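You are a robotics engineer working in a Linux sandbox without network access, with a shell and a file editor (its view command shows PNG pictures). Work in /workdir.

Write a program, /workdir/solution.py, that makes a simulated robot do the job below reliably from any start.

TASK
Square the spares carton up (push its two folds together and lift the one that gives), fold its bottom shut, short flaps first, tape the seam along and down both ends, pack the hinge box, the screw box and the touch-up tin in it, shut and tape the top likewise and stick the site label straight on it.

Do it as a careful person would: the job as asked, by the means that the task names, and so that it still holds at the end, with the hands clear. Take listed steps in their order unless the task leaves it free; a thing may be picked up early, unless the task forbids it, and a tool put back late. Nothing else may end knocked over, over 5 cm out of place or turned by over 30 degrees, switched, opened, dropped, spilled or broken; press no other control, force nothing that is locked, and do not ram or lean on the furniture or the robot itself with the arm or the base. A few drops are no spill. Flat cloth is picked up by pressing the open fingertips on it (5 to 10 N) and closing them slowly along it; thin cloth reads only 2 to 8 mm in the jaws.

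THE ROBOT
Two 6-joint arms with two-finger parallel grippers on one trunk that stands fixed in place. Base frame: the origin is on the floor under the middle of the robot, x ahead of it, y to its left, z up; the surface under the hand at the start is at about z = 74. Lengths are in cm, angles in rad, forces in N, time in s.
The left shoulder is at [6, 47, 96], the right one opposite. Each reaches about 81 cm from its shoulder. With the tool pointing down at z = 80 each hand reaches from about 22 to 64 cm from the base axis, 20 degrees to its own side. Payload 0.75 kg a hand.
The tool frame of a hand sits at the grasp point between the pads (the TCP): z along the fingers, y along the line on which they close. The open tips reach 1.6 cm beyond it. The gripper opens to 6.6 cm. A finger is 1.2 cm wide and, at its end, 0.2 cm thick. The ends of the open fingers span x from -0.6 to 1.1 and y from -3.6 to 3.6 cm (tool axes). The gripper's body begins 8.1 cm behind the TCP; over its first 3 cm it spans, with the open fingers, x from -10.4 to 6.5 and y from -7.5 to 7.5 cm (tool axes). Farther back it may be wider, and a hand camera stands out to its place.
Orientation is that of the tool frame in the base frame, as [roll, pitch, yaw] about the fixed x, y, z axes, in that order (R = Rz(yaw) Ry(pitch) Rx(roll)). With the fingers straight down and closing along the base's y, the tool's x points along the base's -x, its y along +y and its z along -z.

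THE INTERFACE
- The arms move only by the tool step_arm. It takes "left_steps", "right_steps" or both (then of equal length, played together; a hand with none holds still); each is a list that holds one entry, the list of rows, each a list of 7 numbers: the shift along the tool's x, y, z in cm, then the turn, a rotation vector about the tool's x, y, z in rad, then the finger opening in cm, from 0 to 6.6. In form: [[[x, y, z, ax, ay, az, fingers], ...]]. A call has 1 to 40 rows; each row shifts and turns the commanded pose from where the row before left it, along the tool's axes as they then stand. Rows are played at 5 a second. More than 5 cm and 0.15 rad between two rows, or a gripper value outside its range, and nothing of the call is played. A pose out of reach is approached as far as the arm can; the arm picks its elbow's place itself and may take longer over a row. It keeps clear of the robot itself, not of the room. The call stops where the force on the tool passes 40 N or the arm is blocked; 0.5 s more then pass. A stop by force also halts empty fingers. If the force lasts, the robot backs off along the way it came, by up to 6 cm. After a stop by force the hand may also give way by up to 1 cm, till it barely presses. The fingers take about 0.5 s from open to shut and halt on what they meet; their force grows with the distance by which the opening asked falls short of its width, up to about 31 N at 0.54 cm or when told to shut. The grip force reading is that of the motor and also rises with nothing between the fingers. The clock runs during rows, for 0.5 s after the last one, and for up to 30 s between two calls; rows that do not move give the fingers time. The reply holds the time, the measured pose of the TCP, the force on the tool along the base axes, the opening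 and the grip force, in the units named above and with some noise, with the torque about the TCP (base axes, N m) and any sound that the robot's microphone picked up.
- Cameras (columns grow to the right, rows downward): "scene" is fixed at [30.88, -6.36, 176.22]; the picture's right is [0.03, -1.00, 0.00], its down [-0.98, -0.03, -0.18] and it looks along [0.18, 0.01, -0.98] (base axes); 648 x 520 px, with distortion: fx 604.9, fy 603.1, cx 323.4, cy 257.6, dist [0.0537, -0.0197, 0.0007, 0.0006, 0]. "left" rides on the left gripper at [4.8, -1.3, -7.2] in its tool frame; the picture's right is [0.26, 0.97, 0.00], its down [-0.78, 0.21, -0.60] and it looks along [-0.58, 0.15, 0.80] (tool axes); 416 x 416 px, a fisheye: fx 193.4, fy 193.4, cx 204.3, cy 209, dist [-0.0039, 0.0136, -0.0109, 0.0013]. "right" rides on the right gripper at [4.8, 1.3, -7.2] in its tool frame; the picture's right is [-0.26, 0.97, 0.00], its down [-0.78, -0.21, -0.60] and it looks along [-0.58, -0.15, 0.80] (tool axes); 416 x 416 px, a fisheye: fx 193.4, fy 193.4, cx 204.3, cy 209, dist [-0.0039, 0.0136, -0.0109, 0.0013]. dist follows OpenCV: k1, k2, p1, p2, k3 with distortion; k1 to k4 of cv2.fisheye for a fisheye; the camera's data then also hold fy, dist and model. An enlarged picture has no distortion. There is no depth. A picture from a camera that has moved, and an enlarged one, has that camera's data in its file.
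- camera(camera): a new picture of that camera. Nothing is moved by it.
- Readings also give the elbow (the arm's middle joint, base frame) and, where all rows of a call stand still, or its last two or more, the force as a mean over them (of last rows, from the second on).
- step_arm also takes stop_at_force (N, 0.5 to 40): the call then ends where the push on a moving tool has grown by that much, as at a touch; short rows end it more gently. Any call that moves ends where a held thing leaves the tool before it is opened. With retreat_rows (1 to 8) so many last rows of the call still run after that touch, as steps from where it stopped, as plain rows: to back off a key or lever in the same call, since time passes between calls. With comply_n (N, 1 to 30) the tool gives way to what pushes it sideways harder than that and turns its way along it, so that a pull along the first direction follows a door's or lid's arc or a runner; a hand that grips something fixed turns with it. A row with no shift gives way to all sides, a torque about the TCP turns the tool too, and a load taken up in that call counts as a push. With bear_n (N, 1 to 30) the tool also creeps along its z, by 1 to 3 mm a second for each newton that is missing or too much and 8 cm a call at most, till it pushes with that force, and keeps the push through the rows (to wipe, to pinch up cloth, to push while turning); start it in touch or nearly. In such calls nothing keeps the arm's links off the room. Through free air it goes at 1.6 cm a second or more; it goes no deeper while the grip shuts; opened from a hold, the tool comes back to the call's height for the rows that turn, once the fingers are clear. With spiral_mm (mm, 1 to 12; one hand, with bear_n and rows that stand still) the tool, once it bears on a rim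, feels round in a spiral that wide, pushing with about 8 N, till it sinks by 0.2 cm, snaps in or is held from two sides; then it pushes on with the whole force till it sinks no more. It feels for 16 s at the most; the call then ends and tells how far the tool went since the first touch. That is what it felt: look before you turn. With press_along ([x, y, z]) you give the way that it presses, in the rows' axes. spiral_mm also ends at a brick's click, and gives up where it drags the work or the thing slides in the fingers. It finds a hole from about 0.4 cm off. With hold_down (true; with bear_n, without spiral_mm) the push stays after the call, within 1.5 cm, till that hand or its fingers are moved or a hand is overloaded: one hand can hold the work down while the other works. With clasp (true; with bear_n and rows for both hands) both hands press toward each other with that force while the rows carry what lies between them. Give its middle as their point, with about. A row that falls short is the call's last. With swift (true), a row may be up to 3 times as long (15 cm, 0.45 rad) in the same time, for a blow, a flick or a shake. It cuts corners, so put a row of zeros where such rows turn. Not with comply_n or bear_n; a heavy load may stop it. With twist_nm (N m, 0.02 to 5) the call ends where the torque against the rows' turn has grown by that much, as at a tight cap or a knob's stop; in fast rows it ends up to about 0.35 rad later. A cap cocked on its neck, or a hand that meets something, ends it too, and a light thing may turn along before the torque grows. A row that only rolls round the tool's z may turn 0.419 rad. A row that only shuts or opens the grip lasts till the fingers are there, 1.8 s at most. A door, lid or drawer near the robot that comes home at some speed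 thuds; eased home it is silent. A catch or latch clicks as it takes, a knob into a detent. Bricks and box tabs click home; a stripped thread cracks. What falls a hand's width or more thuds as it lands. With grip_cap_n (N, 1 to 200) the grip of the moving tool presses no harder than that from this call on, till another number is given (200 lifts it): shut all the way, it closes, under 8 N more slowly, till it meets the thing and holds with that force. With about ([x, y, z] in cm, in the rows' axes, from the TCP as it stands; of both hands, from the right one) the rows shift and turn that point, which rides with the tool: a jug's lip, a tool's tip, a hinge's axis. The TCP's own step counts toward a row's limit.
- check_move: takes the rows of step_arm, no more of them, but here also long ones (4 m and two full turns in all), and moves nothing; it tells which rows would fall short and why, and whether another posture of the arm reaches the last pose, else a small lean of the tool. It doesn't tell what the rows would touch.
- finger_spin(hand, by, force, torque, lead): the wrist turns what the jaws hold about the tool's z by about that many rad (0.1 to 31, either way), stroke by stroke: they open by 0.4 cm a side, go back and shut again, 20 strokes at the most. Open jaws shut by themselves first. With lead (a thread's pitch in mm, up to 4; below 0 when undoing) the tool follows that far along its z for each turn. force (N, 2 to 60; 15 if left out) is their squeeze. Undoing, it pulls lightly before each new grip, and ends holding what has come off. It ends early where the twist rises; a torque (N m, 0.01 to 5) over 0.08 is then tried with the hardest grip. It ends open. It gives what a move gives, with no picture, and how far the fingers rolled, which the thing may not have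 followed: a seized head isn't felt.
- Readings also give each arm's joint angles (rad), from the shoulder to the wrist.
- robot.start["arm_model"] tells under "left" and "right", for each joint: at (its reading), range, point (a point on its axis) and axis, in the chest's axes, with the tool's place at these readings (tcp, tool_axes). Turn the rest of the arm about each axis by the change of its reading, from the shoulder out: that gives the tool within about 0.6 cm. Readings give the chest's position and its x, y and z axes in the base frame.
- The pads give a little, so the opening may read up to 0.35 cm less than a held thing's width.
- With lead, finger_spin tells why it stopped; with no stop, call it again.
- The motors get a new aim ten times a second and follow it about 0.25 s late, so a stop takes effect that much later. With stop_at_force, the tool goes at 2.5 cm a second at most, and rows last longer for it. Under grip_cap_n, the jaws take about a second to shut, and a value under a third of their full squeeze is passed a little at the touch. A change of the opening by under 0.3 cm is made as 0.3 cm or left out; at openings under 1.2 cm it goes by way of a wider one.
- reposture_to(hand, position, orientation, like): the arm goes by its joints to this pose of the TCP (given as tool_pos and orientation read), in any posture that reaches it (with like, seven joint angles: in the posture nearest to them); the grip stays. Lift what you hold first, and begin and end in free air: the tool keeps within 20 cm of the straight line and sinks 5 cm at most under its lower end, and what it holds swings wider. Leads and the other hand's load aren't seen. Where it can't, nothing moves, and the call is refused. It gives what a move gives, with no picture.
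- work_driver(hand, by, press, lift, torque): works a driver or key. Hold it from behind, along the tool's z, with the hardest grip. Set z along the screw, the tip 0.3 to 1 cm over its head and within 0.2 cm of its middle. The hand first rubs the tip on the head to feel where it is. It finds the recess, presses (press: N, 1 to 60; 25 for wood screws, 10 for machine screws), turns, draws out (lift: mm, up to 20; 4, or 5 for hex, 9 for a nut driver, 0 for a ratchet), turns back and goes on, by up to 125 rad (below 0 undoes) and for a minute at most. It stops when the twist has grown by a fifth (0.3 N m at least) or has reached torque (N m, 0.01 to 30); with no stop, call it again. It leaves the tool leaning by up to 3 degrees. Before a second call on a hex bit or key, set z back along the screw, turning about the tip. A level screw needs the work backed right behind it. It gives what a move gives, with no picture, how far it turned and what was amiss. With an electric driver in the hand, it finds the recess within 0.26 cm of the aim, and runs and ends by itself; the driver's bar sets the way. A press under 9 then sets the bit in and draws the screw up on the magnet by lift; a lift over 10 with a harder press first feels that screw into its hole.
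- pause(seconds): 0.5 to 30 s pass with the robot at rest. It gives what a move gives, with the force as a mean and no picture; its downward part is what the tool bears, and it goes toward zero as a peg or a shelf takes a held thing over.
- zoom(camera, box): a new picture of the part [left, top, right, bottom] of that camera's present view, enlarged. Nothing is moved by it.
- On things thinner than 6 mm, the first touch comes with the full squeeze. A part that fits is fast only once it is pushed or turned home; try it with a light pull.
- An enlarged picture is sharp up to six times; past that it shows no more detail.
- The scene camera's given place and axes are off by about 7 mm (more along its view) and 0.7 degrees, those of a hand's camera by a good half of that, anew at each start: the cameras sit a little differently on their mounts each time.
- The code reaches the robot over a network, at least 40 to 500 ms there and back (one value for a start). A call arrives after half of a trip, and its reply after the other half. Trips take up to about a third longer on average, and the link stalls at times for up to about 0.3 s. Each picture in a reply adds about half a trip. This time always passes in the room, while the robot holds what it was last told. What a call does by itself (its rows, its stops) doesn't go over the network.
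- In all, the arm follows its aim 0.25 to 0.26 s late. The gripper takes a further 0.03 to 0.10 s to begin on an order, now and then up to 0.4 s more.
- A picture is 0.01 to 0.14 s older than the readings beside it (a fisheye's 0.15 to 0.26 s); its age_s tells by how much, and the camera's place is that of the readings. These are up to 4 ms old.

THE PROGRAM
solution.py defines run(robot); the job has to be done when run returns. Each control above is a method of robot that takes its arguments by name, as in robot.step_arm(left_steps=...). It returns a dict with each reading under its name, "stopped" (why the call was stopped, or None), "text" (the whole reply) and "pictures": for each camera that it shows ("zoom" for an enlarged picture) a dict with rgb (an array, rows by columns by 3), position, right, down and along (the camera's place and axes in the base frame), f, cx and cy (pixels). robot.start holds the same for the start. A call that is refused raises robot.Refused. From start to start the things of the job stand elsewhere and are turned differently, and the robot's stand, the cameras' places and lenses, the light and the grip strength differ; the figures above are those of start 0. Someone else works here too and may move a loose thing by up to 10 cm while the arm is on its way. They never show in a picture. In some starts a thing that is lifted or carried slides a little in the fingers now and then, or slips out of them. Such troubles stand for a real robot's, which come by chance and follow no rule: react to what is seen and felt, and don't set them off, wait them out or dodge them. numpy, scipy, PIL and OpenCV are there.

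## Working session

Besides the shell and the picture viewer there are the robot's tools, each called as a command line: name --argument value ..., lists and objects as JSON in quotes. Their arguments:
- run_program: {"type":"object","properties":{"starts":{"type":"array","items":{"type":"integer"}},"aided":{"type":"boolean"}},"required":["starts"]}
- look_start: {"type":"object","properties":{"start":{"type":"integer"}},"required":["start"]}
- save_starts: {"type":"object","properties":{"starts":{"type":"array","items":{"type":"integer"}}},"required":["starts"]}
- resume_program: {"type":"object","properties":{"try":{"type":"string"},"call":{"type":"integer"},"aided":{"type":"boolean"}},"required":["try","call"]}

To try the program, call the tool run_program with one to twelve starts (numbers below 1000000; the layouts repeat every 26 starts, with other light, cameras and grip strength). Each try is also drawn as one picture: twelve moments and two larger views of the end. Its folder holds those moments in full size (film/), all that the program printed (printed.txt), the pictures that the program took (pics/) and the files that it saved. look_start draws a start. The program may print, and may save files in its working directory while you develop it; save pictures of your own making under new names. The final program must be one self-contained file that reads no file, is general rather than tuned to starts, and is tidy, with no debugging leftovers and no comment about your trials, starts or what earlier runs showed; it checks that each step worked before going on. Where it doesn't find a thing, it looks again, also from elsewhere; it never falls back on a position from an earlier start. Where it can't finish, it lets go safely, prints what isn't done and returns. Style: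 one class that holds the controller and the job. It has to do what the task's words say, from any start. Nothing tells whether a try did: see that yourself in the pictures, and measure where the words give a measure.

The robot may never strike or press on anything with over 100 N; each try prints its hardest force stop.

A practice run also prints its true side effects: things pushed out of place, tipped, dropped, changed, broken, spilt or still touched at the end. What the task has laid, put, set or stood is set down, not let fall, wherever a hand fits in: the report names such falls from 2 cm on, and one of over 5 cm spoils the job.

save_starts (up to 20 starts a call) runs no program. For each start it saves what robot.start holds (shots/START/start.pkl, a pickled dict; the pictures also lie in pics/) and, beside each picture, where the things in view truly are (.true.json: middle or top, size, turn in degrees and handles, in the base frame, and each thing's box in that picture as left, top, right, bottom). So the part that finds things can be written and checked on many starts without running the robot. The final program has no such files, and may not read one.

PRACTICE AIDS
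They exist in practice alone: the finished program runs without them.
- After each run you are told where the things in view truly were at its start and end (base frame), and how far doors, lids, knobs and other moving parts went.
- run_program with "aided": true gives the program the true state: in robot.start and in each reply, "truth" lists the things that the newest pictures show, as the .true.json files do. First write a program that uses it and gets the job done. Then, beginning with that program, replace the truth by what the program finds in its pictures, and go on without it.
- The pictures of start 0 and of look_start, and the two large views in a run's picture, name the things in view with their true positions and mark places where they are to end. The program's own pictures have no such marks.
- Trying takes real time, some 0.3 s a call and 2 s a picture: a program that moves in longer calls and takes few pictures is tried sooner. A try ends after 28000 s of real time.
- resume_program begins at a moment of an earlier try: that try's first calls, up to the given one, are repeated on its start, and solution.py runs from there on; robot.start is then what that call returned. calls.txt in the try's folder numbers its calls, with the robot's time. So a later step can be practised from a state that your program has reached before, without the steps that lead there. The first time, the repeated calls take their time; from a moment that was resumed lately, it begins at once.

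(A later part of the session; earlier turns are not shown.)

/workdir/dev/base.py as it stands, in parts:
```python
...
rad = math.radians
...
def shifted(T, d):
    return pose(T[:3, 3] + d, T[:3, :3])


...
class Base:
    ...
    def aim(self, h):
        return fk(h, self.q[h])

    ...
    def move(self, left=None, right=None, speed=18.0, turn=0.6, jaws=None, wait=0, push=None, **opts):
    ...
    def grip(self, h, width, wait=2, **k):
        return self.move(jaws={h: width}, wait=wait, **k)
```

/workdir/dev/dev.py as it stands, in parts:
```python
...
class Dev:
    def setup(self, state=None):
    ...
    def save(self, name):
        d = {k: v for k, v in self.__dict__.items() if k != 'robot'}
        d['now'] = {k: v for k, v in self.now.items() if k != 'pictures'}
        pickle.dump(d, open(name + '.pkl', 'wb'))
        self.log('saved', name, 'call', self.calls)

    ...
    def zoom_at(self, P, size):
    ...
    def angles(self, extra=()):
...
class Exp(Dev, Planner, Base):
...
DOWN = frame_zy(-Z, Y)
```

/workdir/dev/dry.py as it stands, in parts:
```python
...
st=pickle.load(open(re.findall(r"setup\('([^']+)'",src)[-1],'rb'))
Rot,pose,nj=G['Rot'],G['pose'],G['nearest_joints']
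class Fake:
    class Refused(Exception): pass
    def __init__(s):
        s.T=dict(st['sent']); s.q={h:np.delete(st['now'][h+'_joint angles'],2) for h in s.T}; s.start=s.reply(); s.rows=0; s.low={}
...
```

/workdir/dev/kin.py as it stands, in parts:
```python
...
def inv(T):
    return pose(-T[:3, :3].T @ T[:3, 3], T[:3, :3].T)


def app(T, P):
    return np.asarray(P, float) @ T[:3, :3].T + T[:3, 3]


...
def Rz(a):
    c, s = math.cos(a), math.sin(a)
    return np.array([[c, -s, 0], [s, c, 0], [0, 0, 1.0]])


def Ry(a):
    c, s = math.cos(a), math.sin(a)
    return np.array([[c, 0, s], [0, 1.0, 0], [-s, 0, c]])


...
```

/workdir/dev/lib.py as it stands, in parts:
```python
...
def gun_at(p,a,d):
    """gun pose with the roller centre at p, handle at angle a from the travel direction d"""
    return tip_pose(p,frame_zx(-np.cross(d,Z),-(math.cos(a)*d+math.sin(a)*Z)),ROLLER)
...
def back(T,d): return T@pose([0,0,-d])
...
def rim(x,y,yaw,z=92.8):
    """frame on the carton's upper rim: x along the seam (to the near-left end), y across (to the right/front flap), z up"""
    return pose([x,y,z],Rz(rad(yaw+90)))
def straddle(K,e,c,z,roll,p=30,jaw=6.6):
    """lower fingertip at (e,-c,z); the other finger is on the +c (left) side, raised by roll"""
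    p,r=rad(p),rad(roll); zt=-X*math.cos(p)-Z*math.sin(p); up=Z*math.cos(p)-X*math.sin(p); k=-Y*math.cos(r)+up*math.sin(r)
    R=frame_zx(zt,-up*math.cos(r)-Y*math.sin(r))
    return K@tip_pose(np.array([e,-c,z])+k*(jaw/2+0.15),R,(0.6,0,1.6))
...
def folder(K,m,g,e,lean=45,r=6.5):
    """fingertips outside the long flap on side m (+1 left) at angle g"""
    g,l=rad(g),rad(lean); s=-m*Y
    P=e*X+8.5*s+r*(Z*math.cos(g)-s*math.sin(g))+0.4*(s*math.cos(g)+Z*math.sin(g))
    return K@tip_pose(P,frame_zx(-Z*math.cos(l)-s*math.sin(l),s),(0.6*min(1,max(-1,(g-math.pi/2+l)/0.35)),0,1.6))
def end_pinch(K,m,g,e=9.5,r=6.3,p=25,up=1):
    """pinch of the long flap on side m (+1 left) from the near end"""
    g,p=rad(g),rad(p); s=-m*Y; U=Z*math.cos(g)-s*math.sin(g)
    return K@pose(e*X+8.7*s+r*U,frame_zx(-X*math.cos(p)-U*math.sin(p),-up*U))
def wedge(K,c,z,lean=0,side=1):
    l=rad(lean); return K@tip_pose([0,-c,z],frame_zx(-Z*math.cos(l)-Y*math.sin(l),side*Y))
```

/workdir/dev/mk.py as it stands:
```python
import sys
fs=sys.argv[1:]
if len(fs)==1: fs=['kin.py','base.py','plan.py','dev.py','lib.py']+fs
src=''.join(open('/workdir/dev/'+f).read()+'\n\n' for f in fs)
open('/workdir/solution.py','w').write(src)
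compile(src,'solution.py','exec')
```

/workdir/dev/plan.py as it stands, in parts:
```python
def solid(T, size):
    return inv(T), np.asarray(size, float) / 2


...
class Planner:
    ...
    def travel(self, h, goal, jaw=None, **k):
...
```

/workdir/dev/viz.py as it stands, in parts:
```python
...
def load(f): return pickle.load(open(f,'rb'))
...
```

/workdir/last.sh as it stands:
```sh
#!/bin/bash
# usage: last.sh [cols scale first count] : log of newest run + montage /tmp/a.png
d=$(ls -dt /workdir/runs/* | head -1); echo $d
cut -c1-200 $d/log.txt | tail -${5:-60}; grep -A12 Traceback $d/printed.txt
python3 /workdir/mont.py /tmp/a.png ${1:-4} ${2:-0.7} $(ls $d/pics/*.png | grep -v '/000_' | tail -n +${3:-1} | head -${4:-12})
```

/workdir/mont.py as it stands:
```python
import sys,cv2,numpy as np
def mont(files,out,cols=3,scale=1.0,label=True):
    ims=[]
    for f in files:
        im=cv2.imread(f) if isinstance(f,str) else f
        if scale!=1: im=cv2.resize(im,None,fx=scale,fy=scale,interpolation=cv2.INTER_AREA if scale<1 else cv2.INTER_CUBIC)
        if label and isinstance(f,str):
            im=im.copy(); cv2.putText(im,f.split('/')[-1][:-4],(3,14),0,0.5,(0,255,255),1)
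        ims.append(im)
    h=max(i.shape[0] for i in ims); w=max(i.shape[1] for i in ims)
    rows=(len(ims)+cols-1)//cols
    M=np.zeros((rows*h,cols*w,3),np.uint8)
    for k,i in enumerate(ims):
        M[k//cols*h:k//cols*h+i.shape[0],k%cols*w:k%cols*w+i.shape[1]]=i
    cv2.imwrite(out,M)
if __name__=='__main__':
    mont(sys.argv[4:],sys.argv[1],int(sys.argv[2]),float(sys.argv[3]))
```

resume_program --try "031_start26" --call 104 --aided true

```text
start 26: the program ran to its end; ended at 178 s after 18 calls; force stops 0; side effects: site carton back bottom is still touched; picture: runs/038_start26/film.png
truly, at the start (base frame, cm): spares carton middle [50.0, -11.5, 74.2], turned -90.0 degrees; hinge box middle [45.9, 22.0, 75.8], turned -91.0 degrees; spares carton inside top [45.5, -11.5, 82.8], turned -90.0 degrees; screw box middle [46.3, 9.3, 75.9], turned -115.0 degrees; touch-up tin middle [33.6, 8.6, 76.0], turned -113.0 degrees; site label middle [60.5, 13.0, 81.5], turned -90.0 degrees; spares carton back bottom flap middle [40.6, -28.5, 75.2], turned to 0.0 degrees (shut 90.0, open 0.0); spares carton back wall middle [50.0, -28.5, 75.2], turned to 178.0 degrees (shut 90.0, open 0.0); spares carton front bottom flap middle [40.6, -11.5, 74.2], turned to 0.0 degrees (shut 90.0, open 0.0); spares carton left bottom flap middle [41.0, -8.0, 74.9], turned to 0.0 degrees (shut 90.0, open 0.0); spares carton left wall middle [50.0, -8.0, 74.9], turned to 2.0 degrees (shut 90.0, open 0.0); spares carton back top flap middle [59.4, -28.5, 75.2], turned to 0.0 degrees (shut 90.0, open 0.0); spares carton front top flap middle [59.4, -11.5, 74.2], turned to 0.0 degrees (shut 90.0, open 0.0); spares carton left top flap middle [59.0, -8.0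, 74.9], turned to 0.0 degrees (shut 90.0, open 0.0); label feeder middle [63.1, 13.0, 77.7], turned -90.0 degrees; red tape gun middle [50.9, -53.3, 76.9], turned 5.0 degrees
truly, at the end (base frame, cm): spares carton middle [37.3, -20.4, 88.3], turned -25.0 degrees; hinge box middle [53.9, 36.2, 75.8], turned -90.0 degrees; spares carton inside top [40.6, -12.4, 92.9], turned -25.0 degrees; screw box middle [43.2, 39.1, 75.9], turned -115.0 degrees; site label middle [60.5, 13.0, 81.5], turned -90.0 degrees; spares carton left bottom flap middle [33.6, -9.4, 92.6], turned to 87.7 degrees (shut 90.0, open 0.0); spares carton left wall middle [30.2, -7.5, 87.5], turned to 87.7 degrees (shut 90.0, open 0.0); spares carton back bottom flap middle [42.9, -8.4, 95.1], turned to 68.9 degrees (shut 90.0, open 0.0); spares carton front bottom flap middle [36.5, -20.1, 97.7], turned to -0.1 degrees (shut 90.0, open 0.0); spares carton back wall middle [45.1, -4.9, 88.5], turned to 92.3 degrees (shut 90.0, open 0.0); spares carton right bottom flap middle [48.0, -15.7, 93.8], turned to 89.2 degrees (shut 90.0, open 0.0); spares carton left top flap middle [31.3, -8.0, 78.6], turned to 5.9 degrees (shut 90.0, open 0.0); spares carton right wall middle [52.2, -17.8, 89.4], turned to 87.7 degrees (shut 90.0, open 0.0); spares carton back top flap middle [45.8, -5.3, 79.2], turned to 2.3 degrees (shut 90.0, open 0.0); spares carton front top flap middle [38.0, -20.6, 79.0], turned to 1.1 degrees (shut 90.0, open 0.0); spares carton right top flap middle [52.9, -18.0, 80.5], turned to -0.0 degrees (shut 90.0, open 0.0)
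truly, parts that move: spares carton back bottom flap turns from 90 (shut) to 0 (open) degrees: 0 at the start, -0.3 to 68.9 on the way, 68.9 at the end; spares carton back wall turns from 90 (shut) to 0 (open) degrees: 178 at the start, 91.4 to 178 on the way, 92.3 at the end; spares carton front bottom flap turns from 90 (shut) to 0 (open) degrees: 0 at the start, -0.1 to 0.2 on the way, -0.1 at the end; spares carton left bottom flap turns from 90 (shut) to 0 (open) degrees: 0 at the start, 0 to 97.6 on the way, 87.7 at the end; spares carton left wall turns from 90 (shut) to 0 (open) degrees: 2 at the start, 2 to 88.6 on the way, 87.7 at the end; spares carton back top flap turns from 90 (shut) to 0 (open) degrees: 0 at the start, -0.7 to 2.4 on the way, 2.3 at the end; spares carton front top flap turns from 90 (shut) to 0 (open) degrees: 0 at the start, -0.3 to 1.2 on the way, 1.1 at the end; spares carton left top flap turns from 90 (shut) to 0 (open) degrees: 0 at the start, 0 to 5.9 on the way, 5.9 at the end
```

```bash
cd /workdir; ./last.sh 3 0.8 2
```

```text
/workdir/runs/038_start26
[110] spread L p[35.3 -0.2 98.9] e[-0.  -0.2 -0.1] F[-3.  4.  1.] w0.28 R p[ 41.2 -13.   94.8] e[ 0.4 -0.2  0.2] F[ 0. -0. 14.] w6.11
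      grip 0.1
      bbf=0.1 fbf=-0.1 lbf=67.3 rbf=67.4 btf=1.2 ftf=0.7 ltf=5.9 rtf=-0.0 bw=91.7 lw=88.3 rw=88.3 | spares carton [38.2, -19.6, 87.6] y-21.0 t90 | inside [41.3, -11.5, 92.1] y-21.0 tNone
saved s12 call 111
[112] half L p[35.4 -0.1 98.9] e[ 0.  -0.2 -0.1] F[-3.  6.  2.] w0.28 R p[ 41.3 -12.8  94.1] e[ 0.5 -0.   1.3] F[-1.  1. 25.] w5.59
      grip 0.1
      bbf=1.3 fbf=-0.1 lbf=72.5 rbf=72.2 btf=2.3 ftf=-0.3 ltf=5.9 rtf=-0.0 bw=91.6 lw=88.3 rw=88.4 | spares carton [38.3, -19.5, 87.6] y-21.0 t90 | inside [41.4, -11.4, 92.1] y-21.0 tNone
[114] down L p[35.3 -0.2 98.9] e[-0.  -0.2 -0.1] F[-2.  4.  1.] w0.28 R p[ 41.2 -12.9  91.6] e[ 0.4 -0.1  0.3] F[ 1.  1. 11.] w4.69
      grip 0.0
      bbf=1.4 fbf=-0.1 lbf=89.2 rbf=89.2 btf=1.9 ftf=-0.0 ltf=5.9 rtf=-0.0 bw=91.5 lw=88.4 rw=88.5 | spares carton [38.3, -19.5, 87.6] y-21.0 t90 | inside [41.4, -11.4, 92.1] y-21.0 tNone
[116] 40 L p[33.9 -4.  97.6] e[-0.1 -0.2  0. ] F[-3.  7.  6.] w0.31 R p[ 41.2 -13.4  90.5] e[ 0.4 -0.6 -0.8] F[ 1.  0. -2.] w4.82
      grip 0.0
      bbf=37.3 fbf=-0.1 lbf=97.6 rbf=98.3 btf=-0.7 ftf=1.2 ltf=5.9 rtf=-0.0 bw=91.4 lw=88.6 rw=88.6 | spares carton [38.4, -20.0, 87.7] y-20.0 t90 | inside [41.3, -11.9, 92.2] y-20.0 tNone
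saved s13 call 117
[119] out L p[33.7 -4.1 97.6] e[-0.3 -0.3  0. ] F[-1.  4.  6.] w0.3 R p[ 41.  -12.9 104.8] e[ 0.2 -0.1 -0.5] F[-7. -7. -5.] w3.1
      grip 0.1
      bbf=38.2 fbf=-0.1 lbf=83.5 rbf=94.4 btf=2.3 ftf=1.1 ltf=5.9 rtf=-0.0 bw=92.3 lw=87.7 rw=87.7 | spares carton [37.6, -20.3, 88.4] y-24.0 t90 | inside [40.7, -12.3, 92.9] y-24.0 tNone
[121] 70 L p[33.1 -5.8 95. ] e[-0.2 -0.3  0.1] F[1. 5. 7.] w0.32 R p[ 41.  -12.9 104.8] e[ 0.2 -0.1 -0.5] F[-6. -8. -5.] w3.1
      grip 0.0
      bbf=68.7 fbf=-0.1 lbf=87.7 rbf=89.2 btf=2.3 ftf=1.1 ltf=5.9 rtf=-0.0 bw=92.3 lw=87.7 rw=87.7 | spares carton [37.3, -20.4, 88.3] y-25.0 t90 | inside [40.6, -12.4, 92.9] y-25.0 tNone
saved s14 call 122
```

View /tmp/a.png

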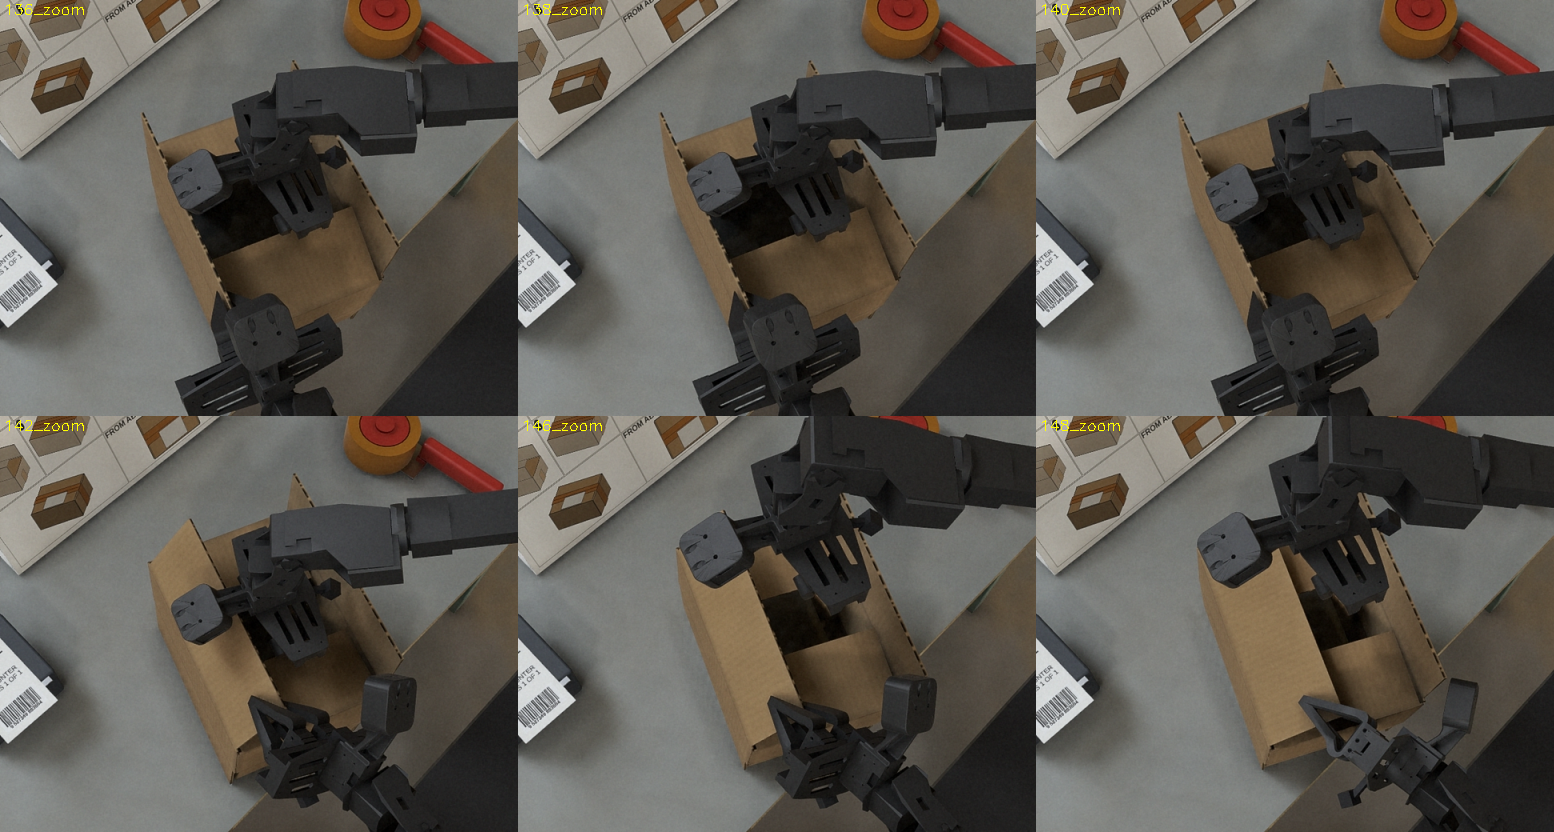

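```bash
cd /workdir
ls runs/016_start26/pics runs/017_start26/pics runs/018_start26/pics | tr '\n' ' '; cat dev/e10.py; python3 mont.py /tmp/a.png 4 0.9 $(ls runs/016_start26/pics/*.png | tail -n +4 | head -8)
```

```text
runs/016_start26/pics: 030_scene.json 030_scene.png 033_right.json 033_right.png 034_zoom.json 034_zoom.png 038_right.json 038_right.png 039_zoom.json 039_zoom.png  runs/017_start26/pics: 030_scene.json 030_scene.png 037_right.json 037_right.png 040_right.json 040_right.png 045_right.json 045_right.png 048_right.json 048_right.png 050_right.json 050_right.png 051_zoom.json 051_zoom.png 054_right.json 054_right.png 055_zoom.json 055_zoom.png 057_right.json 057_right.png 058_zoom.json 058_zoom.png 061_right.json 061_right.png 062_zoom.json 062_zoom.png  runs/018_start26/pics: 047_zoom.json 047_zoom.png 050_zoom.json 050_zoom.png 052_zoom.json 052_zoom.png 054_zoom.json 054_zoom.png 057_zoom.json 057_zoom.png 059_zoom.json 059_zoom.png 062_zoom.json 062_zoom.png def run(robot):
    b=Exp(robot).setup('/workdir/runs/017_start26/s2.pkl')
    H=pose([-5.1,1.4,3.3],Ry(rad(39))@DOWN.T)
    d=-X; y=-22
    G=lambda x,z,a: gun_at([x,y,z],rad(a),d)@inv(H)
    def look(tag,hand=False):
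        b.st(tag,'r'); b.zoom_at([44,y,78],36); g=b.things['red tape gun']
        b.log('    gun',g['centre'],g['yaw'],g['tilt'],'pred',(b.tool('right')@H)[:3,3].round(1),[ (n,t) for n,t in b.things.items() if 'tape' in n and 'gun' not in n], b.things['inside']['top'])
    b.move(left=shifted(b.aim('left'),5*Z)); RL=tilted('left',[40,0,74],rad(30),0)
    b.move(left=[tip_pose([42,1,80],RL),tip_pose([42,1,74.6],RL)],right=G(52,84,70),speed=8); look('over')
    b.save('s2')
    b.move(right=G(52,76.6,70),speed=4); look('down')
    for x in (46,38):
        b.move(right=G(x,76.6,70),speed=5); look('roll')
    b.save('s3')
    b.move(right=G(36,83,70),speed=5); look('up')
    b.move(right=G(35,84,130),speed=5); look('tilt')
    b.move(right=G(30,88,130),speed=5); look('away')
```

View /tmp/a.png

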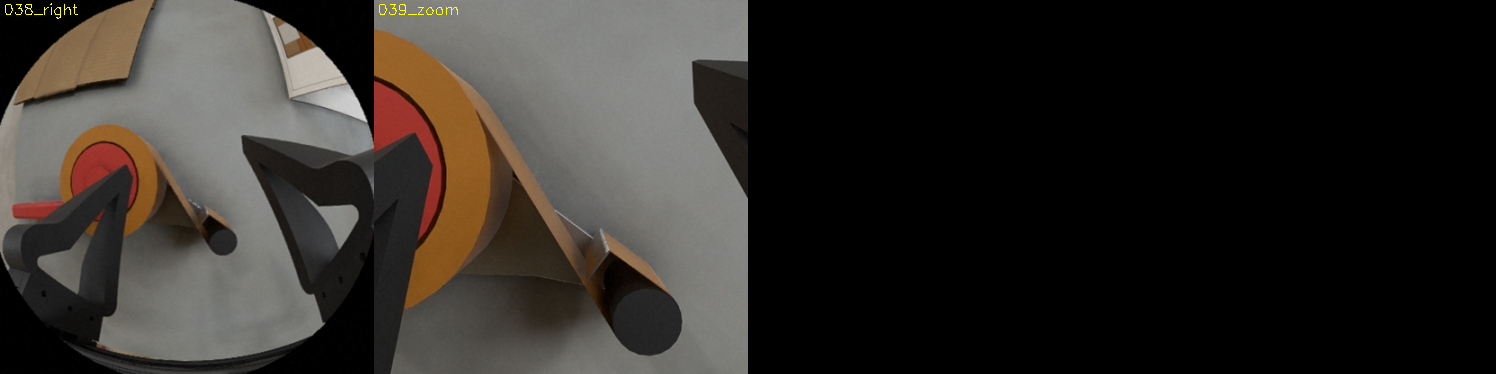

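```bash
cd /workdir/dev; cat e9.py; cat dry.py | head -40
```

```text
def run(robot):
    b=Exp(robot).setup('/workdir/runs/010_start26/s1.pkl')
    b.sent['right']=shifted(b.sent['right'],-1.9*Z)
    def view(cam_at,target,up):
        # put the fisheye's optical axis through target
        Rc=np.column_stack([[-0.26,0.97,0.0],[-0.78,-0.21,-0.60],[-0.58,-0.15,0.80]]); Rc=Rot.from_matrix(Rc).as_matrix()
        z=unit(np.array(target)-cam_at); W=frame_zy(z,up)
        R=W@Rc.T
        return pose(np.array(cam_at)-R@np.array([4.8,1.3,-7.2]),R)
    for c,t,dn in (([56,-52,98],[56,-53,77],-X),([63,-51,94],[62,-52,77],-X),([60,-38,92],[61,-51,77],Y),([55,-66,92],[61,-51,77],-Y),([45,-54,98],[45,-54,77],-X)):
        best=None
        for d in (dn,-dn,np.cross(Z,dn),-np.cross(Z,dn)):
            for fl in (False,):
                try:
                    T=view(np.array(c,float),t,d); q=b.posture('right',T,fl)
                    cost=np.abs(q-b.q['right']).sum()
                    if best is None or cost<best[0]: best=(cost,q)
                except Failed as e: pass
        if best is None: b.log('none',c); continue
        b.move(right=shifted(b.aim('right'),(100-b.aim('right')[2,3])*Z*0.3))
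        b.move(right=best[1],wait=2); b.st('view','r'); b.pic('right')
        b.call('zoom',camera='right',box=[128,128,288,288])
"""Runs solution.py against a stand-in that follows every command exactly (reach check only)."""
import sys,os,runpy,pickle,re,numpy as np
os.makedirs('/tmp/dry',exist_ok=True); os.chdir('/tmp/dry')
for f in os.listdir('.'):
    if f=='log.txt': os.remove(f)
G=runpy.run_path('/workdir/solution.py')
src=open('/workdir/solution.py').read()
st=pickle.load(open(re.findall(r"setup\('([^']+)'",src)[-1],'rb'))
Rot,pose,nj=G['Rot'],G['pose'],G['nearest_joints']
class Fake:
    class Refused(Exception): pass
    def __init__(s):
        s.T=dict(st['sent']); s.q={h:np.delete(st['now'][h+'_joint angles'],2) for h in s.T}; s.start=s.reply(); s.rows=0; s.low={}
    def reply(s):
        r=dict(st['now'],stopped=None,text='',truth=[],pictures={c:{} for c in ('scene','left','right','zoom')})
        for h,T in s.T.items():
            r[h+'_tool_pos']=T[:3,3]; r[h+'_orientation']=Rot.from_matrix(T[:3,:3]).as_euler('xyz'); r[h+'_joint angles']=np.insert(s.q[h],2,0)
        return r
    def step_arm(s,**k):
        for h in s.T:
            for row in k.get(h+'_steps',[[]])[0]:
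                s.T[h]=s.T[h]@pose(row[:3],Rot.from_rotvec(row[3:6]).as_matrix()); s.q[h],sp=nj(h,s.T[h],s.q[h])
                L=G['LIMITS']; m=min((s.q[h]-L[:,0]).min(),(L[:,1]-s.q[h]).min())
                s.low[h]=np.minimum(s.low.get(h,[99,99,99]),[sp,m,abs(s.q[h][4])])
        return s.reply()
    def __getattr__(s,n): return lambda **k: s.reply()
f=Fake()
try: G['run'](f); print('dry ok, least spare/limit/j5',f.low)
except Exception as e:
    import traceback; tb=traceback.extract_tb(e.__traceback__); print('DRY FAIL',[t.line[:110] for t in tb if t.name=='run'],repr(e))
```

```bash
cd /workdir/dev; grep -l "gun" e*.py; cut -c1-220 ../runs/017_start26/log.txt | head -30; grep -n "def run" -A28 ../runs/017_start26/solution.py 2>/dev/null | cut -c1-200 | head -40; ls ../runs/017_start26; sed -n 20,45p ../runs/017_start26/calls.txt | cut -c1-150
```

```text
e10.py
[25] at gun R p[ 45.5 -55.   76.5] e[-0.3 -0.3 -0.1] F[ 1. -0.  1.] w5.5
[26] grip R p[ 45.6 -55.   76.4] e[-0.2 -0.4 -0.2] F[-1. -0.  2.] w2.17
[27] lifted R p[ 45.6 -54.9  91. ] e[-0.2 -0.2 -0.6] F[ 1. -0. -8.] w2.17
      bbf=0.0 rbf=-0.0 btf=0.0 ltf=0.0 rtf=-0.0 bw=178.0 rw=2.0 | spares carton [43.7, -9.1, 74.2] y-96.0 t0 | inside [39.3, -8.6, 82.8] y-96.0 tNone | red tape gun [50.5, -52.9, 87.4] y6.0 t39
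[29] over R p[ 49.  -21.6 106.6] e[-0.   0.  -1.1] F[-6. -1. -4.] w2.17
[0.12 0.38 1.67 1.63 1.46 0.74]
      bbf=0.0 fbf=0.0 lbf=0.0 btf=0.0 ftf=0.0 ltf=0.0 bw=178.0 lw=2.0 | spares carton [43.7, -9.1, 74.2] y-96.0 t0 | inside [39.3, -8.6, 82.8] y-96.0 tNone | red tape gun [52.1, -18.5, 102.0] y68.0 t124
[32] held L p[39.7 -0.9 77.2] e[-0.  -0.2  1.3] F[-3.  5. 20.] w6.6 R p[ 49.  -21.6 106.6] e[ 0.1  0.  -1. ] F[-8. -1. -4.] w2.17
saved s2 call 32
[33] down R p[ 48.9 -21.6  95.1] e[-0.1 -0.  -0.8] F[ 1. -0. -2.] w2.17
      bbf=0.0 fbf=0.0 lbf=0.3 btf=0.0 ftf=0.0 ltf=0.0 bw=178.0 lw=2.0 | spares carton [44.0, -9.5, 74.2] y-96.0 t0 | inside [39.6, -9.1, 82.8] y-96.0 tNone | red tape gun [51.9, -18.5, 90.5] y68.0 t124
[35] roll R p[ 43.  -21.8  95.4] e[-0.  -0.2 -0.5] F[ 6.  1. -9.] w2.17
      bbf=0.0 fbf=0.0 lbf=0.3 btf=0.0 ftf=0.0 ltf=0.0 bw=178.0 lw=2.0 | spares carton [44.0, -9.5, 74.2] y-96.0 t0 | inside [39.6, -9.1, 82.8] y-96.0 tNone | red tape gun [46.0, -18.6, 90.8] y68.0 t125
[37] roll R p[ 34.9 -21.7  95.7] e[-0.1 -0.1 -0.2] F[  5.   0. -10.] w2.17
      bbf=0.0 fbf=0.0 lbf=0.3 btf=0.0 ftf=0.0 ltf=0.0 bw=178.0 lw=2.0 | spares carton [44.0, -9.5, 74.2] y-96.0 t0 | inside [39.6, -9.1, 82.8] y-96.0 tNone | red tape gun [37.9, -18.5, 91.2] y68.0 t125
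['red tape gun']
saved s3 call 39
[40] up R p[ 33.  -21.8 103.1] e[-0.  -0.2 -0.6] F[ 6.  1. -7.] w2.17
      bbf=0.0 fbf=0.0 lbf=0.3 btf=0.0 ftf=0.0 ltf=0.0 bw=178.0 lw=2.0 | spares carton [44.0, -9.5, 74.2] y-96.0 t0 | inside [39.6, -9.1, 82.8] y-96.0 tNone | red tape gun [36.0, -18.7, 98.5] y67.0 t124
[43] tilt R p[ 50.3 -21.7  96.4] e[-0.2 -0.1 -1. ] F[-7. -1. -2.] w2.16
      bbf=0.0 fbf=0.0 lbf=0.3 btf=0.0 ftf=0.0 ltf=0.0 bw=178.0 lw=2.0 | spares carton [44.0, -9.5, 74.2] y-96.0 t0 | inside [39.6, -9.1, 82.8] y-96.0 tNone | red tape gun [47.9, -18.7, 91.2] y132.0 t117
[46] away R p[ 45.5 -21.6 100.7] e[-0.  -0.  -0.7] F[ 8.  1. -8.] w2.17
      bbf=0.0 fbf=0.0 lbf=0.3 btf=0.0 ftf=0.0 ltf=0.0 bw=178.0 lw=2.0 | spares carton [44.0, -9.5, 74.2] y-96.0 t0 | inside [39.6, -9.1, 82.8] y-96.0 tNone | red tape gun [43.2, -18.8, 95.3] y133.0 t116
385:def run(robot):
386-    b=Exp(robot).setup('/workdir/runs/010_start26/s1.pkl')
387-    b.sent['right']=shifted(b.sent['right'],-1.9*Z)
388-    take_gun(b); b.pic('right'); b.angles(('red tape gun',))
389-    d=-X; y=-22
390-    b.move(right=b.posture('right',gun_pose([52,y,88],rad(70),d))); b.st('over','r'); b.log(b.q['right'])
391-    b.pic('right'); b.angles(('red tape gun',))
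392-    RL=tilted('left',[40,0,74],rad(15),0)
393-    b.move(left=b.posture('left',tip_pose([40,-1,84],RL)))
394-    b.move(left=tip_pose([40,-1,74.4],RL),speed=5); b.st('held')
395-    b.save('s2')
396-    b.move(right=gun_pose([52,y,76.2],rad(70),d),speed=4); b.st('down','r'); b.pic('right'); b.angles(('red tape gun',))
397-    for x in (46,38):
398-        b.move(right=gun_pose([x,y,76.2],rad(70),d),speed=5); b.st('roll','r'); b.pic('right'); b.angles(('red tape gun',))
399-    b.zoom_at([44,y,76],40); b.log([n for n in b.things if 'tape' in n])
400-    b.save('s3')
401-    b.move(right=gun_pose([36,y,84],rad(70),d),speed=5); b.st('up','r'); b.pic('right'); b.zoom_at([44,y,76],40); b.angles(('red tape gun',))
402-    b.move(right=gun_pose([35,y,85],rad(130),d),speed=5); b.st('tilt','r'); b.pic('right'); b.zoom_at([44,y,76],40); b.angles(('red tape gun',))
403-    b.move(right=gun_pose([30,y,89],rad(130),d),speed=5); b.st('away','r'); b.pic('right'); b.zoom_at([44,y,76],40); b.angles(('red tape gun',))
404-
405-
calls.txt
dump
film
film.png
log.txt
pics
printed.txt
s2.pkl
s3.pkl
solution.py
20 41.8 s step_arm
21 43.0 s step_arm
22 43.1 s camera
23 44.2 s step_arm
24 47.2 s step_arm
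25 49.4 s step_arm
26 50.8 s step_arm
27 53.4 s step_arm
28 53.5 s camera
29 57.8 s step_arm
30 57.9 s camera
31 61.1 s step_arm
32 63.7 s step_arm
33 67.3 s step_arm
34 67.5 s camera
35 69.3 s step_arm
36 69.4 s camera
37 71.9 s step_arm
38 72.0 s camera
39 72.2 s zoom
40 74.6 s step_arm
41 74.7 s camera
42 74.9 s zoom
43 79.3 s step_arm
44 79.4 s camera
45 79.6 s zoom
```

```bash
cd /workdir/dev; sed -n 366,384p ../runs/017_start26/solution.py; cut -c1-200 ../runs/018_start26/log.txt | head -20; python3 ../mont.py /tmp/a.png 4 0.7 $(ls ../runs/018_start26/pics/*.png | head -4)
```

```text
    t=b.things['inside']; th=rad(t['yaw']+90)
    u,v=Rz(th)@X,Rz(th)@Y
    O=np.array(t['top'])+4.5*u; O[2]=74
    return O,u,v
ROLLER=np.array([-19.5,-3.9,-0.4])
def gun_pose(p,a,d):
    """tool pose with the roller centre at p, handle at angle a from the travel direction d"""
    R=frame_zx(np.cross(d,Z),math.cos(a)*d+math.sin(a)*Z)
    return tip_pose(p,R,ROLLER)
def take_gun(b):
    t=b.things['red tape gun']; G=pose(t['centre'],Rz(rad(t['yaw'])))
    T=pose(app(G,[-5.2,-0.9,-0.3]),G[:3,:3]@DOWN); b.gun_home=T
    b.move(right=shifted(b.aim('right'),6*Z))
    b.move(right=b.posture('right',shifted(T,12*Z)),jaws={'right':5.5})
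    b.move(right=T,speed=8); b.st('at gun','r')
    b.grip('right',0,grip_cap_n=200); b.st('grip','r')
    b.move(right=shifted(T,15*Z),speed=8); b.st('lifted','r')


[34] over R p[ 48.3 -21.3 103.1] e[ 0.1 -0.2 -1.1] F[ 2.  1. -8.] w2.17
    gun [51.7, -22.4, 97.8] -7.0 88 pred [ 51.5 -22.1  97.8] [] [40.1, -9.8, 82.8]
saved s2 call 35
[36] down R p[ 48.3 -21.1  96.8] e[ 0.1  0.1 -0. ] F[ 0. -1.  6.] w2.17
    gun [51.9, -22.0, 91.5] -4.0 89 pred [ 51.6 -21.7  91.6] [] [40.1, -9.8, 82.8]
[38] roll R p[ 42.4 -21.3  96.8] e[ 0.2 -0.2 -0. ] F[ 6.  1. -1.] w2.17
    gun [46.0, -22.3, 91.6] -5.0 88 pred [ 45.8 -22.   91.6] [] [40.1, -9.8, 82.8]
[40] roll R p[ 34.4 -21.4  96.8] e[ 0.2 -0.2 -0.1] F[ 6.  2. -1.] w2.17
    gun [38.0, -22.3, 91.6] -5.0 88 pred [ 37.8 -22.   91.6] [] [40.1, -9.8, 82.8]
saved s3 call 41
[42] up R p[ 32.2 -21.4 102.4] e[-0.  -0.3 -0.9] F[ 1.  0. -8.] w2.17
    gun [35.6, -22.4, 97.0] -7.0 88 pred [ 35.4 -22.1  97.1] [] [40.1, -9.9, 82.8]
[44] tilt R p[ 50.6 -21.4  96.5] e[-0.  -0.2 -0.8] F[-9. -2. -4.] w2.17
    gun [47.6, -22.4, 90.7] -177.0 88 pred [ 47.8 -22.1  91. ] [] [40.1, -9.9, 82.8]
[46] away R p[ 45.8 -21.4 100.6] e[ 0.1 -0.2 -0.8] F[10.  2. -5.] w2.17
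    gun [42.8, -22.4, 94.7] -177.0 89 pred [ 43.  -22.1  95.1] [] [40.1, -9.9, 82.8]
```

View /tmp/a.png

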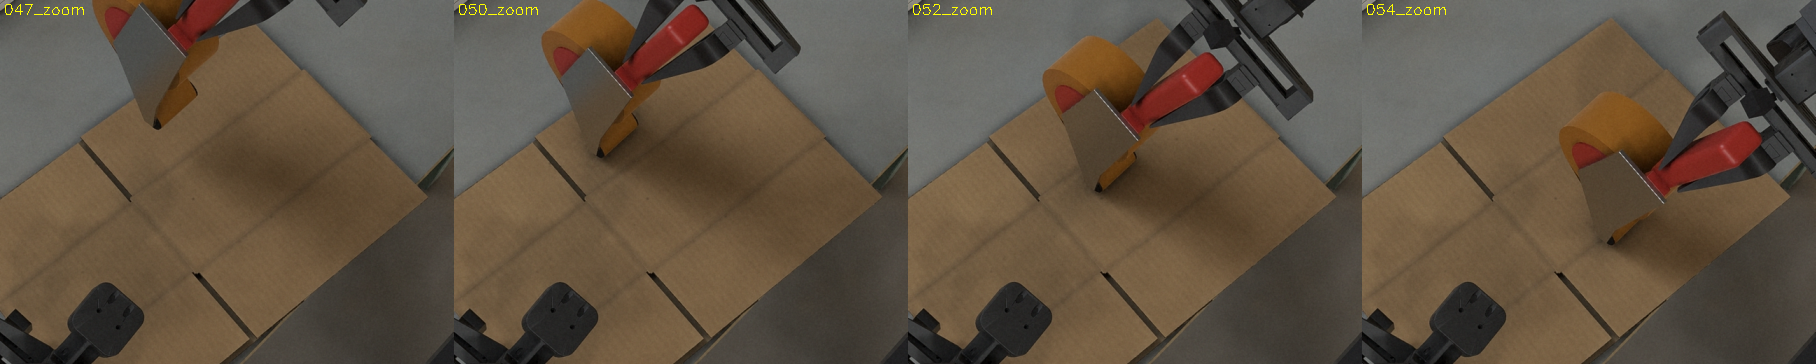

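```bash
cd /workdir/dev; cat >> lib.py <<'E'
HG=pose([-5.1,1.4,3.3],Ry(rad(39))@DOWN.T)
def taper(K,e,z,a,c=0):
    return gun_at(app(K,[e,-c,z]),rad(a),K[:3,0])@inv(HG)
def take_gun(b):
    G=pose([50.9,-53.3,76.9],Rz(rad(5)))
    T=pose(app(G,[-5.2,-0.9,-0.3]),G[:3,:3]@DOWN)
    b.travel('right',shifted(T,10*Z),5.5)
    b.move(right=T,speed=8)
    b.grip('right',0,grip_cap_n=200)
    b.move(right=shifted(T,15*Z),speed=8)
    b.solids.pop('gun')
    P=np.array([[3.7,1.3,0,6.2],[14.3,-4.8,0,3],[10.5,-2,0,3.5],[-12,-0.9,0,2]])
    b.load['right']=np.column_stack([app(HG,P[:,:3]),P[:,3]])
E
cat > e28.py <<'E'
def run(robot):
    b=Exp(robot).setup('/workdir/runs/038_start26/s13.pkl')
    def look(tag,cam='scene'): b.st(tag); b.zoom_at([42,-10,95],50); b.angles(('red tape gun',))
    K=rim(41.3,-11.6,70,92.7)
    b.move(jaws={'right':3},push={'left':-2.5*Z},wait=2); b.move(right=wedge(K,-1.5,11),speed=10)
    b.travel('right',folder(K,-1,-22,0),0)
    b.move(right=[folder(K,-1,g,0) for g in (-10,5,20,35,50)],left=[end_pinch(K,1,g) for g in (40,45,55,65,72)],push={'left':-2.5*Z},speed=6)
    b.move(right=[folder(K,-1,g,0) for g in (65,80,90)],push={'right':-8*Z},speed=6); look('front')
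    b.move(left=end_pinch(K,1,55),push={'left':0*Z},speed=6)
    b.move(left=end_pinch(K,1,40),jaws={'left':4.4},speed=6)
    def hold(g,r=6.5):
        g=rad(g); return straddle(K,6.5,8.7-r*math.sin(g)+0.3*math.cos(g)-4.6,r*math.cos(g)+0.3*math.sin(g),0,45,4.4)
    b.move(left=[back(end_pinch(K,1,40),6),back(hold(25),9),hold(25)]); look('over')
    b.move(left=[hold(g) for g in (40,55,70,90)],speed=6)
    b.move(push={'left':-16*Z}); b.move(right=back(b.aim('right'),8),push={'right':0*Z}); look('held')
    b.save('s14')
    b.solids['carton']=solid(K@pose([0,0,-9.2]),[24.8,17.8,19])
    take_gun(b)
    b.travel('right',taper(K,-16.5,-5,90)); look('gun')
    b.save('s15')
    b.move(right=taper(K,-13.4,-5,90),push={'right':5*K[:3,0]},speed=4); look('touch')
    b.move(right=taper(K,-13.4,-0.5,90),speed=4); look('up')
    b.save('s16')
E
python3 mk.py e28.py; python3 dry.py; grep tight /tmp/dry/log.txt
```

```text
dry ok, least spare/limit/j5 {'left': array([5.3 , 0.29, 0.96]), 'right': array([3.69, 0.43, 0.55])}
  tight  right {'leaflet': 1.2}
```

resume_program --try "038_start26" --call 117 --aided true

```text
start 26: the program ran to its end; ended at 214 s after 24 calls; force stops 0; side effects: site carton left bottom is still touched; site tape gun is still touched; site carton back bottom is still touched; site carton front bottom is still touched; picture: runs/039_start26/film.png
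truly, at the start (base frame, cm): spares carton middle [50.0, -11.5, 74.2], turned -90.0 degrees; hinge box middle [45.9, 22.0, 75.8], turned -91.0 degrees; spares carton inside top [45.5, -11.5, 82.8], turned -90.0 degrees; screw box middle [46.3, 9.3, 75.9], turned -115.0 degrees; touch-up tin middle [33.6, 8.6, 76.0], turned -113.0 degrees; site label middle [60.5, 13.0, 81.5], turned -90.0 degrees; spares carton back bottom flap middle [40.6, -28.5, 75.2], turned to 0.0 degrees (shut 90.0, open 0.0); spares carton back wall middle [50.0, -28.5, 75.2], turned to 178.0 degrees (shut 90.0, open 0.0); spares carton front bottom flap middle [40.6, -11.5, 74.2], turned to 0.0 degrees (shut 90.0, open 0.0); spares carton left bottom flap middle [41.0, -8.0, 74.9], turned to 0.0 degrees (shut 90.0, open 0.0); spares carton left wall middle [50.0, -8.0, 74.9], turned to 2.0 degrees (shut 90.0, open 0.0); spares carton back top flap middle [59.4, -28.5, 75.2], turned to 0.0 degrees (shut 90.0, open 0.0); spares carton front top flap middle [59.4, -11.5, 74.2], turned to 0.0 degrees (shut 90.0, open 0.0); spares carton left top flap middle [59.0, -8.0, 74.9], turned to 0.0 degrees (shut 90.0, open 0.0); label feeder middle [63.1, 13.0, 77.7], turned -90.0 degrees; red tape gun middle [50.9, -53.3, 76.9], turned 5.0 degrees
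truly, at the end (base frame, cm): spares carton middle [42.8, -11.9, 87.7], turned 3.0 degrees; hinge box middle [53.9, 36.2, 75.8], turned -90.0 degrees; spares carton inside top [42.2, -3.3, 92.2], turned 3.0 degrees; screw box middle [43.2, 39.1, 75.9], turned -115.0 degrees; site label middle [60.5, 13.0, 81.5], turned -90.0 degrees; spares carton left bottom flap middle [34.5, -3.9, 91.0], turned to 108.4 degrees (shut 90.0, open 0.0); spares carton left wall middle [30.4, -3.9, 87.6], turned to 87.7 degrees (shut 90.0, open 0.0); red tape gun middle [57.8, -16.5, 104.9], turned -140.0 degrees; spares carton front bottom flap middle [42.7, -12.6, 97.1], turned to -8.4 degrees (shut 90.0, open 0.0); spares carton back bottom flap middle [42.6, 1.2, 93.6], turned to 79.2 degrees (shut 90.0, open 0.0); spares carton left top flap middle [30.9, -3.9, 78.7], turned to 5.7 degrees (shut 90.0, open 0.0); spares carton right bottom flap middle [50.4, -2.7, 92.5], turned to 89.5 degrees (shut 90.0, open 0.0); spares carton front top flap middle [42.9, -12.2, 78.4], turned to -3.2 degrees (shut 90.0, open 0.0); spares carton back wall middle [42.4, 5.4, 87.8], turned to 92.3 degrees (shut 90.0, open 0.0); spares carton right wall middle [54.8, -2.6, 87.9], turned to 87.7 degrees (shut 90.0, open 0.0); spares carton back top flap middle [42.5, 5.3, 78.4], turned to 2.2 degrees (shut 90.0, open 0.0)
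truly, parts that move: spares carton back bottom flap turns from 90 (shut) to 0 (open) degrees: 0 at the start, -0.3 to 79.2 on the way, 79.2 at the end; spares carton back wall turns from 90 (shut) to 0 (open) degrees: 178 at the start, 91.4 to 178 on the way, 92.3 at the end; spares carton front bottom flap turns from 90 (shut) to 0 (open) degrees: 0 at the start, -8.5 to 8.9 on the way, -8.4 at the end; spares carton left bottom flap turns from 90 (shut) to 0 (open) degrees: 0 at the start, 0 to 108.4 on the way, 108.4 at the end; spares carton left wall turns from 90 (shut) to 0 (open) degrees: 2 at the start, 2 to 88.6 on the way, 87.7 at the end; spares carton back top flap turns from 90 (shut) to 0 (open) degrees: 0 at the start, -0.7 to 2.3 on the way, 2.2 at the end; spares carton front top flap turns from 90 (shut) to 0 (open) degrees: 0 at the start, -5.1 to 1.2 on the way, -3.2 at the end; spares carton left top flap turns from 90 (shut) to 0 (open) degrees: 0 at the start, 0 to 5.9 on the way, 5.7 at the end
```

```bash
cd /workdir; ./last.sh 3 0.8 2
```

```text
/workdir/runs/039_start26
[122] front L p[34.9 -4.6 94.5] e[ 1.6  1.2 -0.1] F[-2. 14.  4.] w0.42 R p[ 42.3 -17.1  93.6] e[ 1.9 -2.9 -1.1] F[  1. -14.  10.] w0.0
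      bbf=72.4 fbf=1.4 lbf=88.1 rbf=89.3 btf=2.3 ftf=-0.4 ltf=5.7 rtf=0.1 bw=92.3 lw=87.7 rw=87.7 | spares carton [45.6, -15.6, 87.6] y6.0 t90 | inside [44.7, -7.0, 92.1] y6.0 tNone
[126] over L p[ 35.5  -5.4 100.2] e[-0.4 -0.  -0.1] F[-3.  8. -1.] w4.43 R p[ 40.2 -14.7  93.1] e[-0.1 -0.5 -1.5] F[-0. -0.  1.] w0.0
      bbf=38.9 fbf=0.7 lbf=83.7 rbf=88.6 btf=1.4 ftf=-1.5 ltf=5.7 rtf=0.1 bw=92.2 lw=87.8 rw=87.8 | spares carton [45.3, -12.6, 87.6] y10.0 t90 | inside [43.8, -4.0, 92.1] y10.0 tNone
[130] held L p[34.2 -9.2 93.3] e[-0.3 -0.  -1.2] F[ 2. -5. 14.] w4.24 R p[ 38.6 -19.4 100. ] e[ 0.1  0.  -0.3] F[ 5.  4. -2.] w0.0
      bbf=77.8 fbf=-8.2 lbf=106.2 rbf=89.5 btf=2.3 ftf=-3.0 ltf=5.7 rtf=0.1 bw=92.2 lw=87.8 rw=87.8 | spares carton [42.8, -12.2, 87.8] y2.0 t90 | inside [42.4, -3.5, 92.2] y2.0 tNone
saved s14 call 131
[136] gun L p[34.2 -9.2 93.3] e[-0.3 -0.  -1.3] F[ 2. -4. 14.] w4.24 R p[ 60.7 -17.5 106.6] e[ 0.4  0.1 -1.5] F[-11.  -4.  -7.] w2.17
  tight  right {'leaflet': 1.2}
      bbf=78.3 fbf=-8.4 lbf=107.2 rbf=89.5 btf=2.3 ftf=-3.0 ltf=5.7 bw=92.1 lw=87.9 rw=87.9 | spares carton [42.8, -12.2, 87.7] y2.0 t90 | inside [42.4, -3.5, 92.2] y2.0 tNone | red tape gun [61.8, -1
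saved s15 call 137
[138] touch L p[34.2 -9.2 93.2] e[-0.4  0.  -1.3] F[ 3. -4. 13.] w4.25 R p[ 56.6 -14.8 106.5] e[-0.7  1.8 -1.5] F[14.  5. -2.] w2.17
      bbf=78.5 fbf=-8.5 lbf=107.4 rbf=89.5 btf=2.3 ftf=-3.1 ltf=5.7 bw=92.3 lw=87.7 rw=87.7 | spares carton [42.8, -12.1, 87.7] y3.0 t90 | inside [42.3, -3.4, 92.2] y3.0 tNone | red tape gun [57.7, -1
[140] up L p[34.1 -9.1 93.2] e[-0.4  0.  -1.4] F[ 1. -2. 13.] w4.22 R p[ 56.8 -15.  110.8] e[-0.6  1.6 -1.7] F[-11.  -5. -10.] w2.17
      bbf=79.2 fbf=-8.4 lbf=108.4 rbf=89.5 btf=2.2 ftf=-3.2 ltf=5.7 bw=92.3 lw=87.7 rw=87.7 | spares carton [42.8, -11.9, 87.7] y3.0 t90 | inside [42.2, -3.3, 92.2] y3.0 tNone | red tape gun [57.8, -1
saved s16 call 141
```

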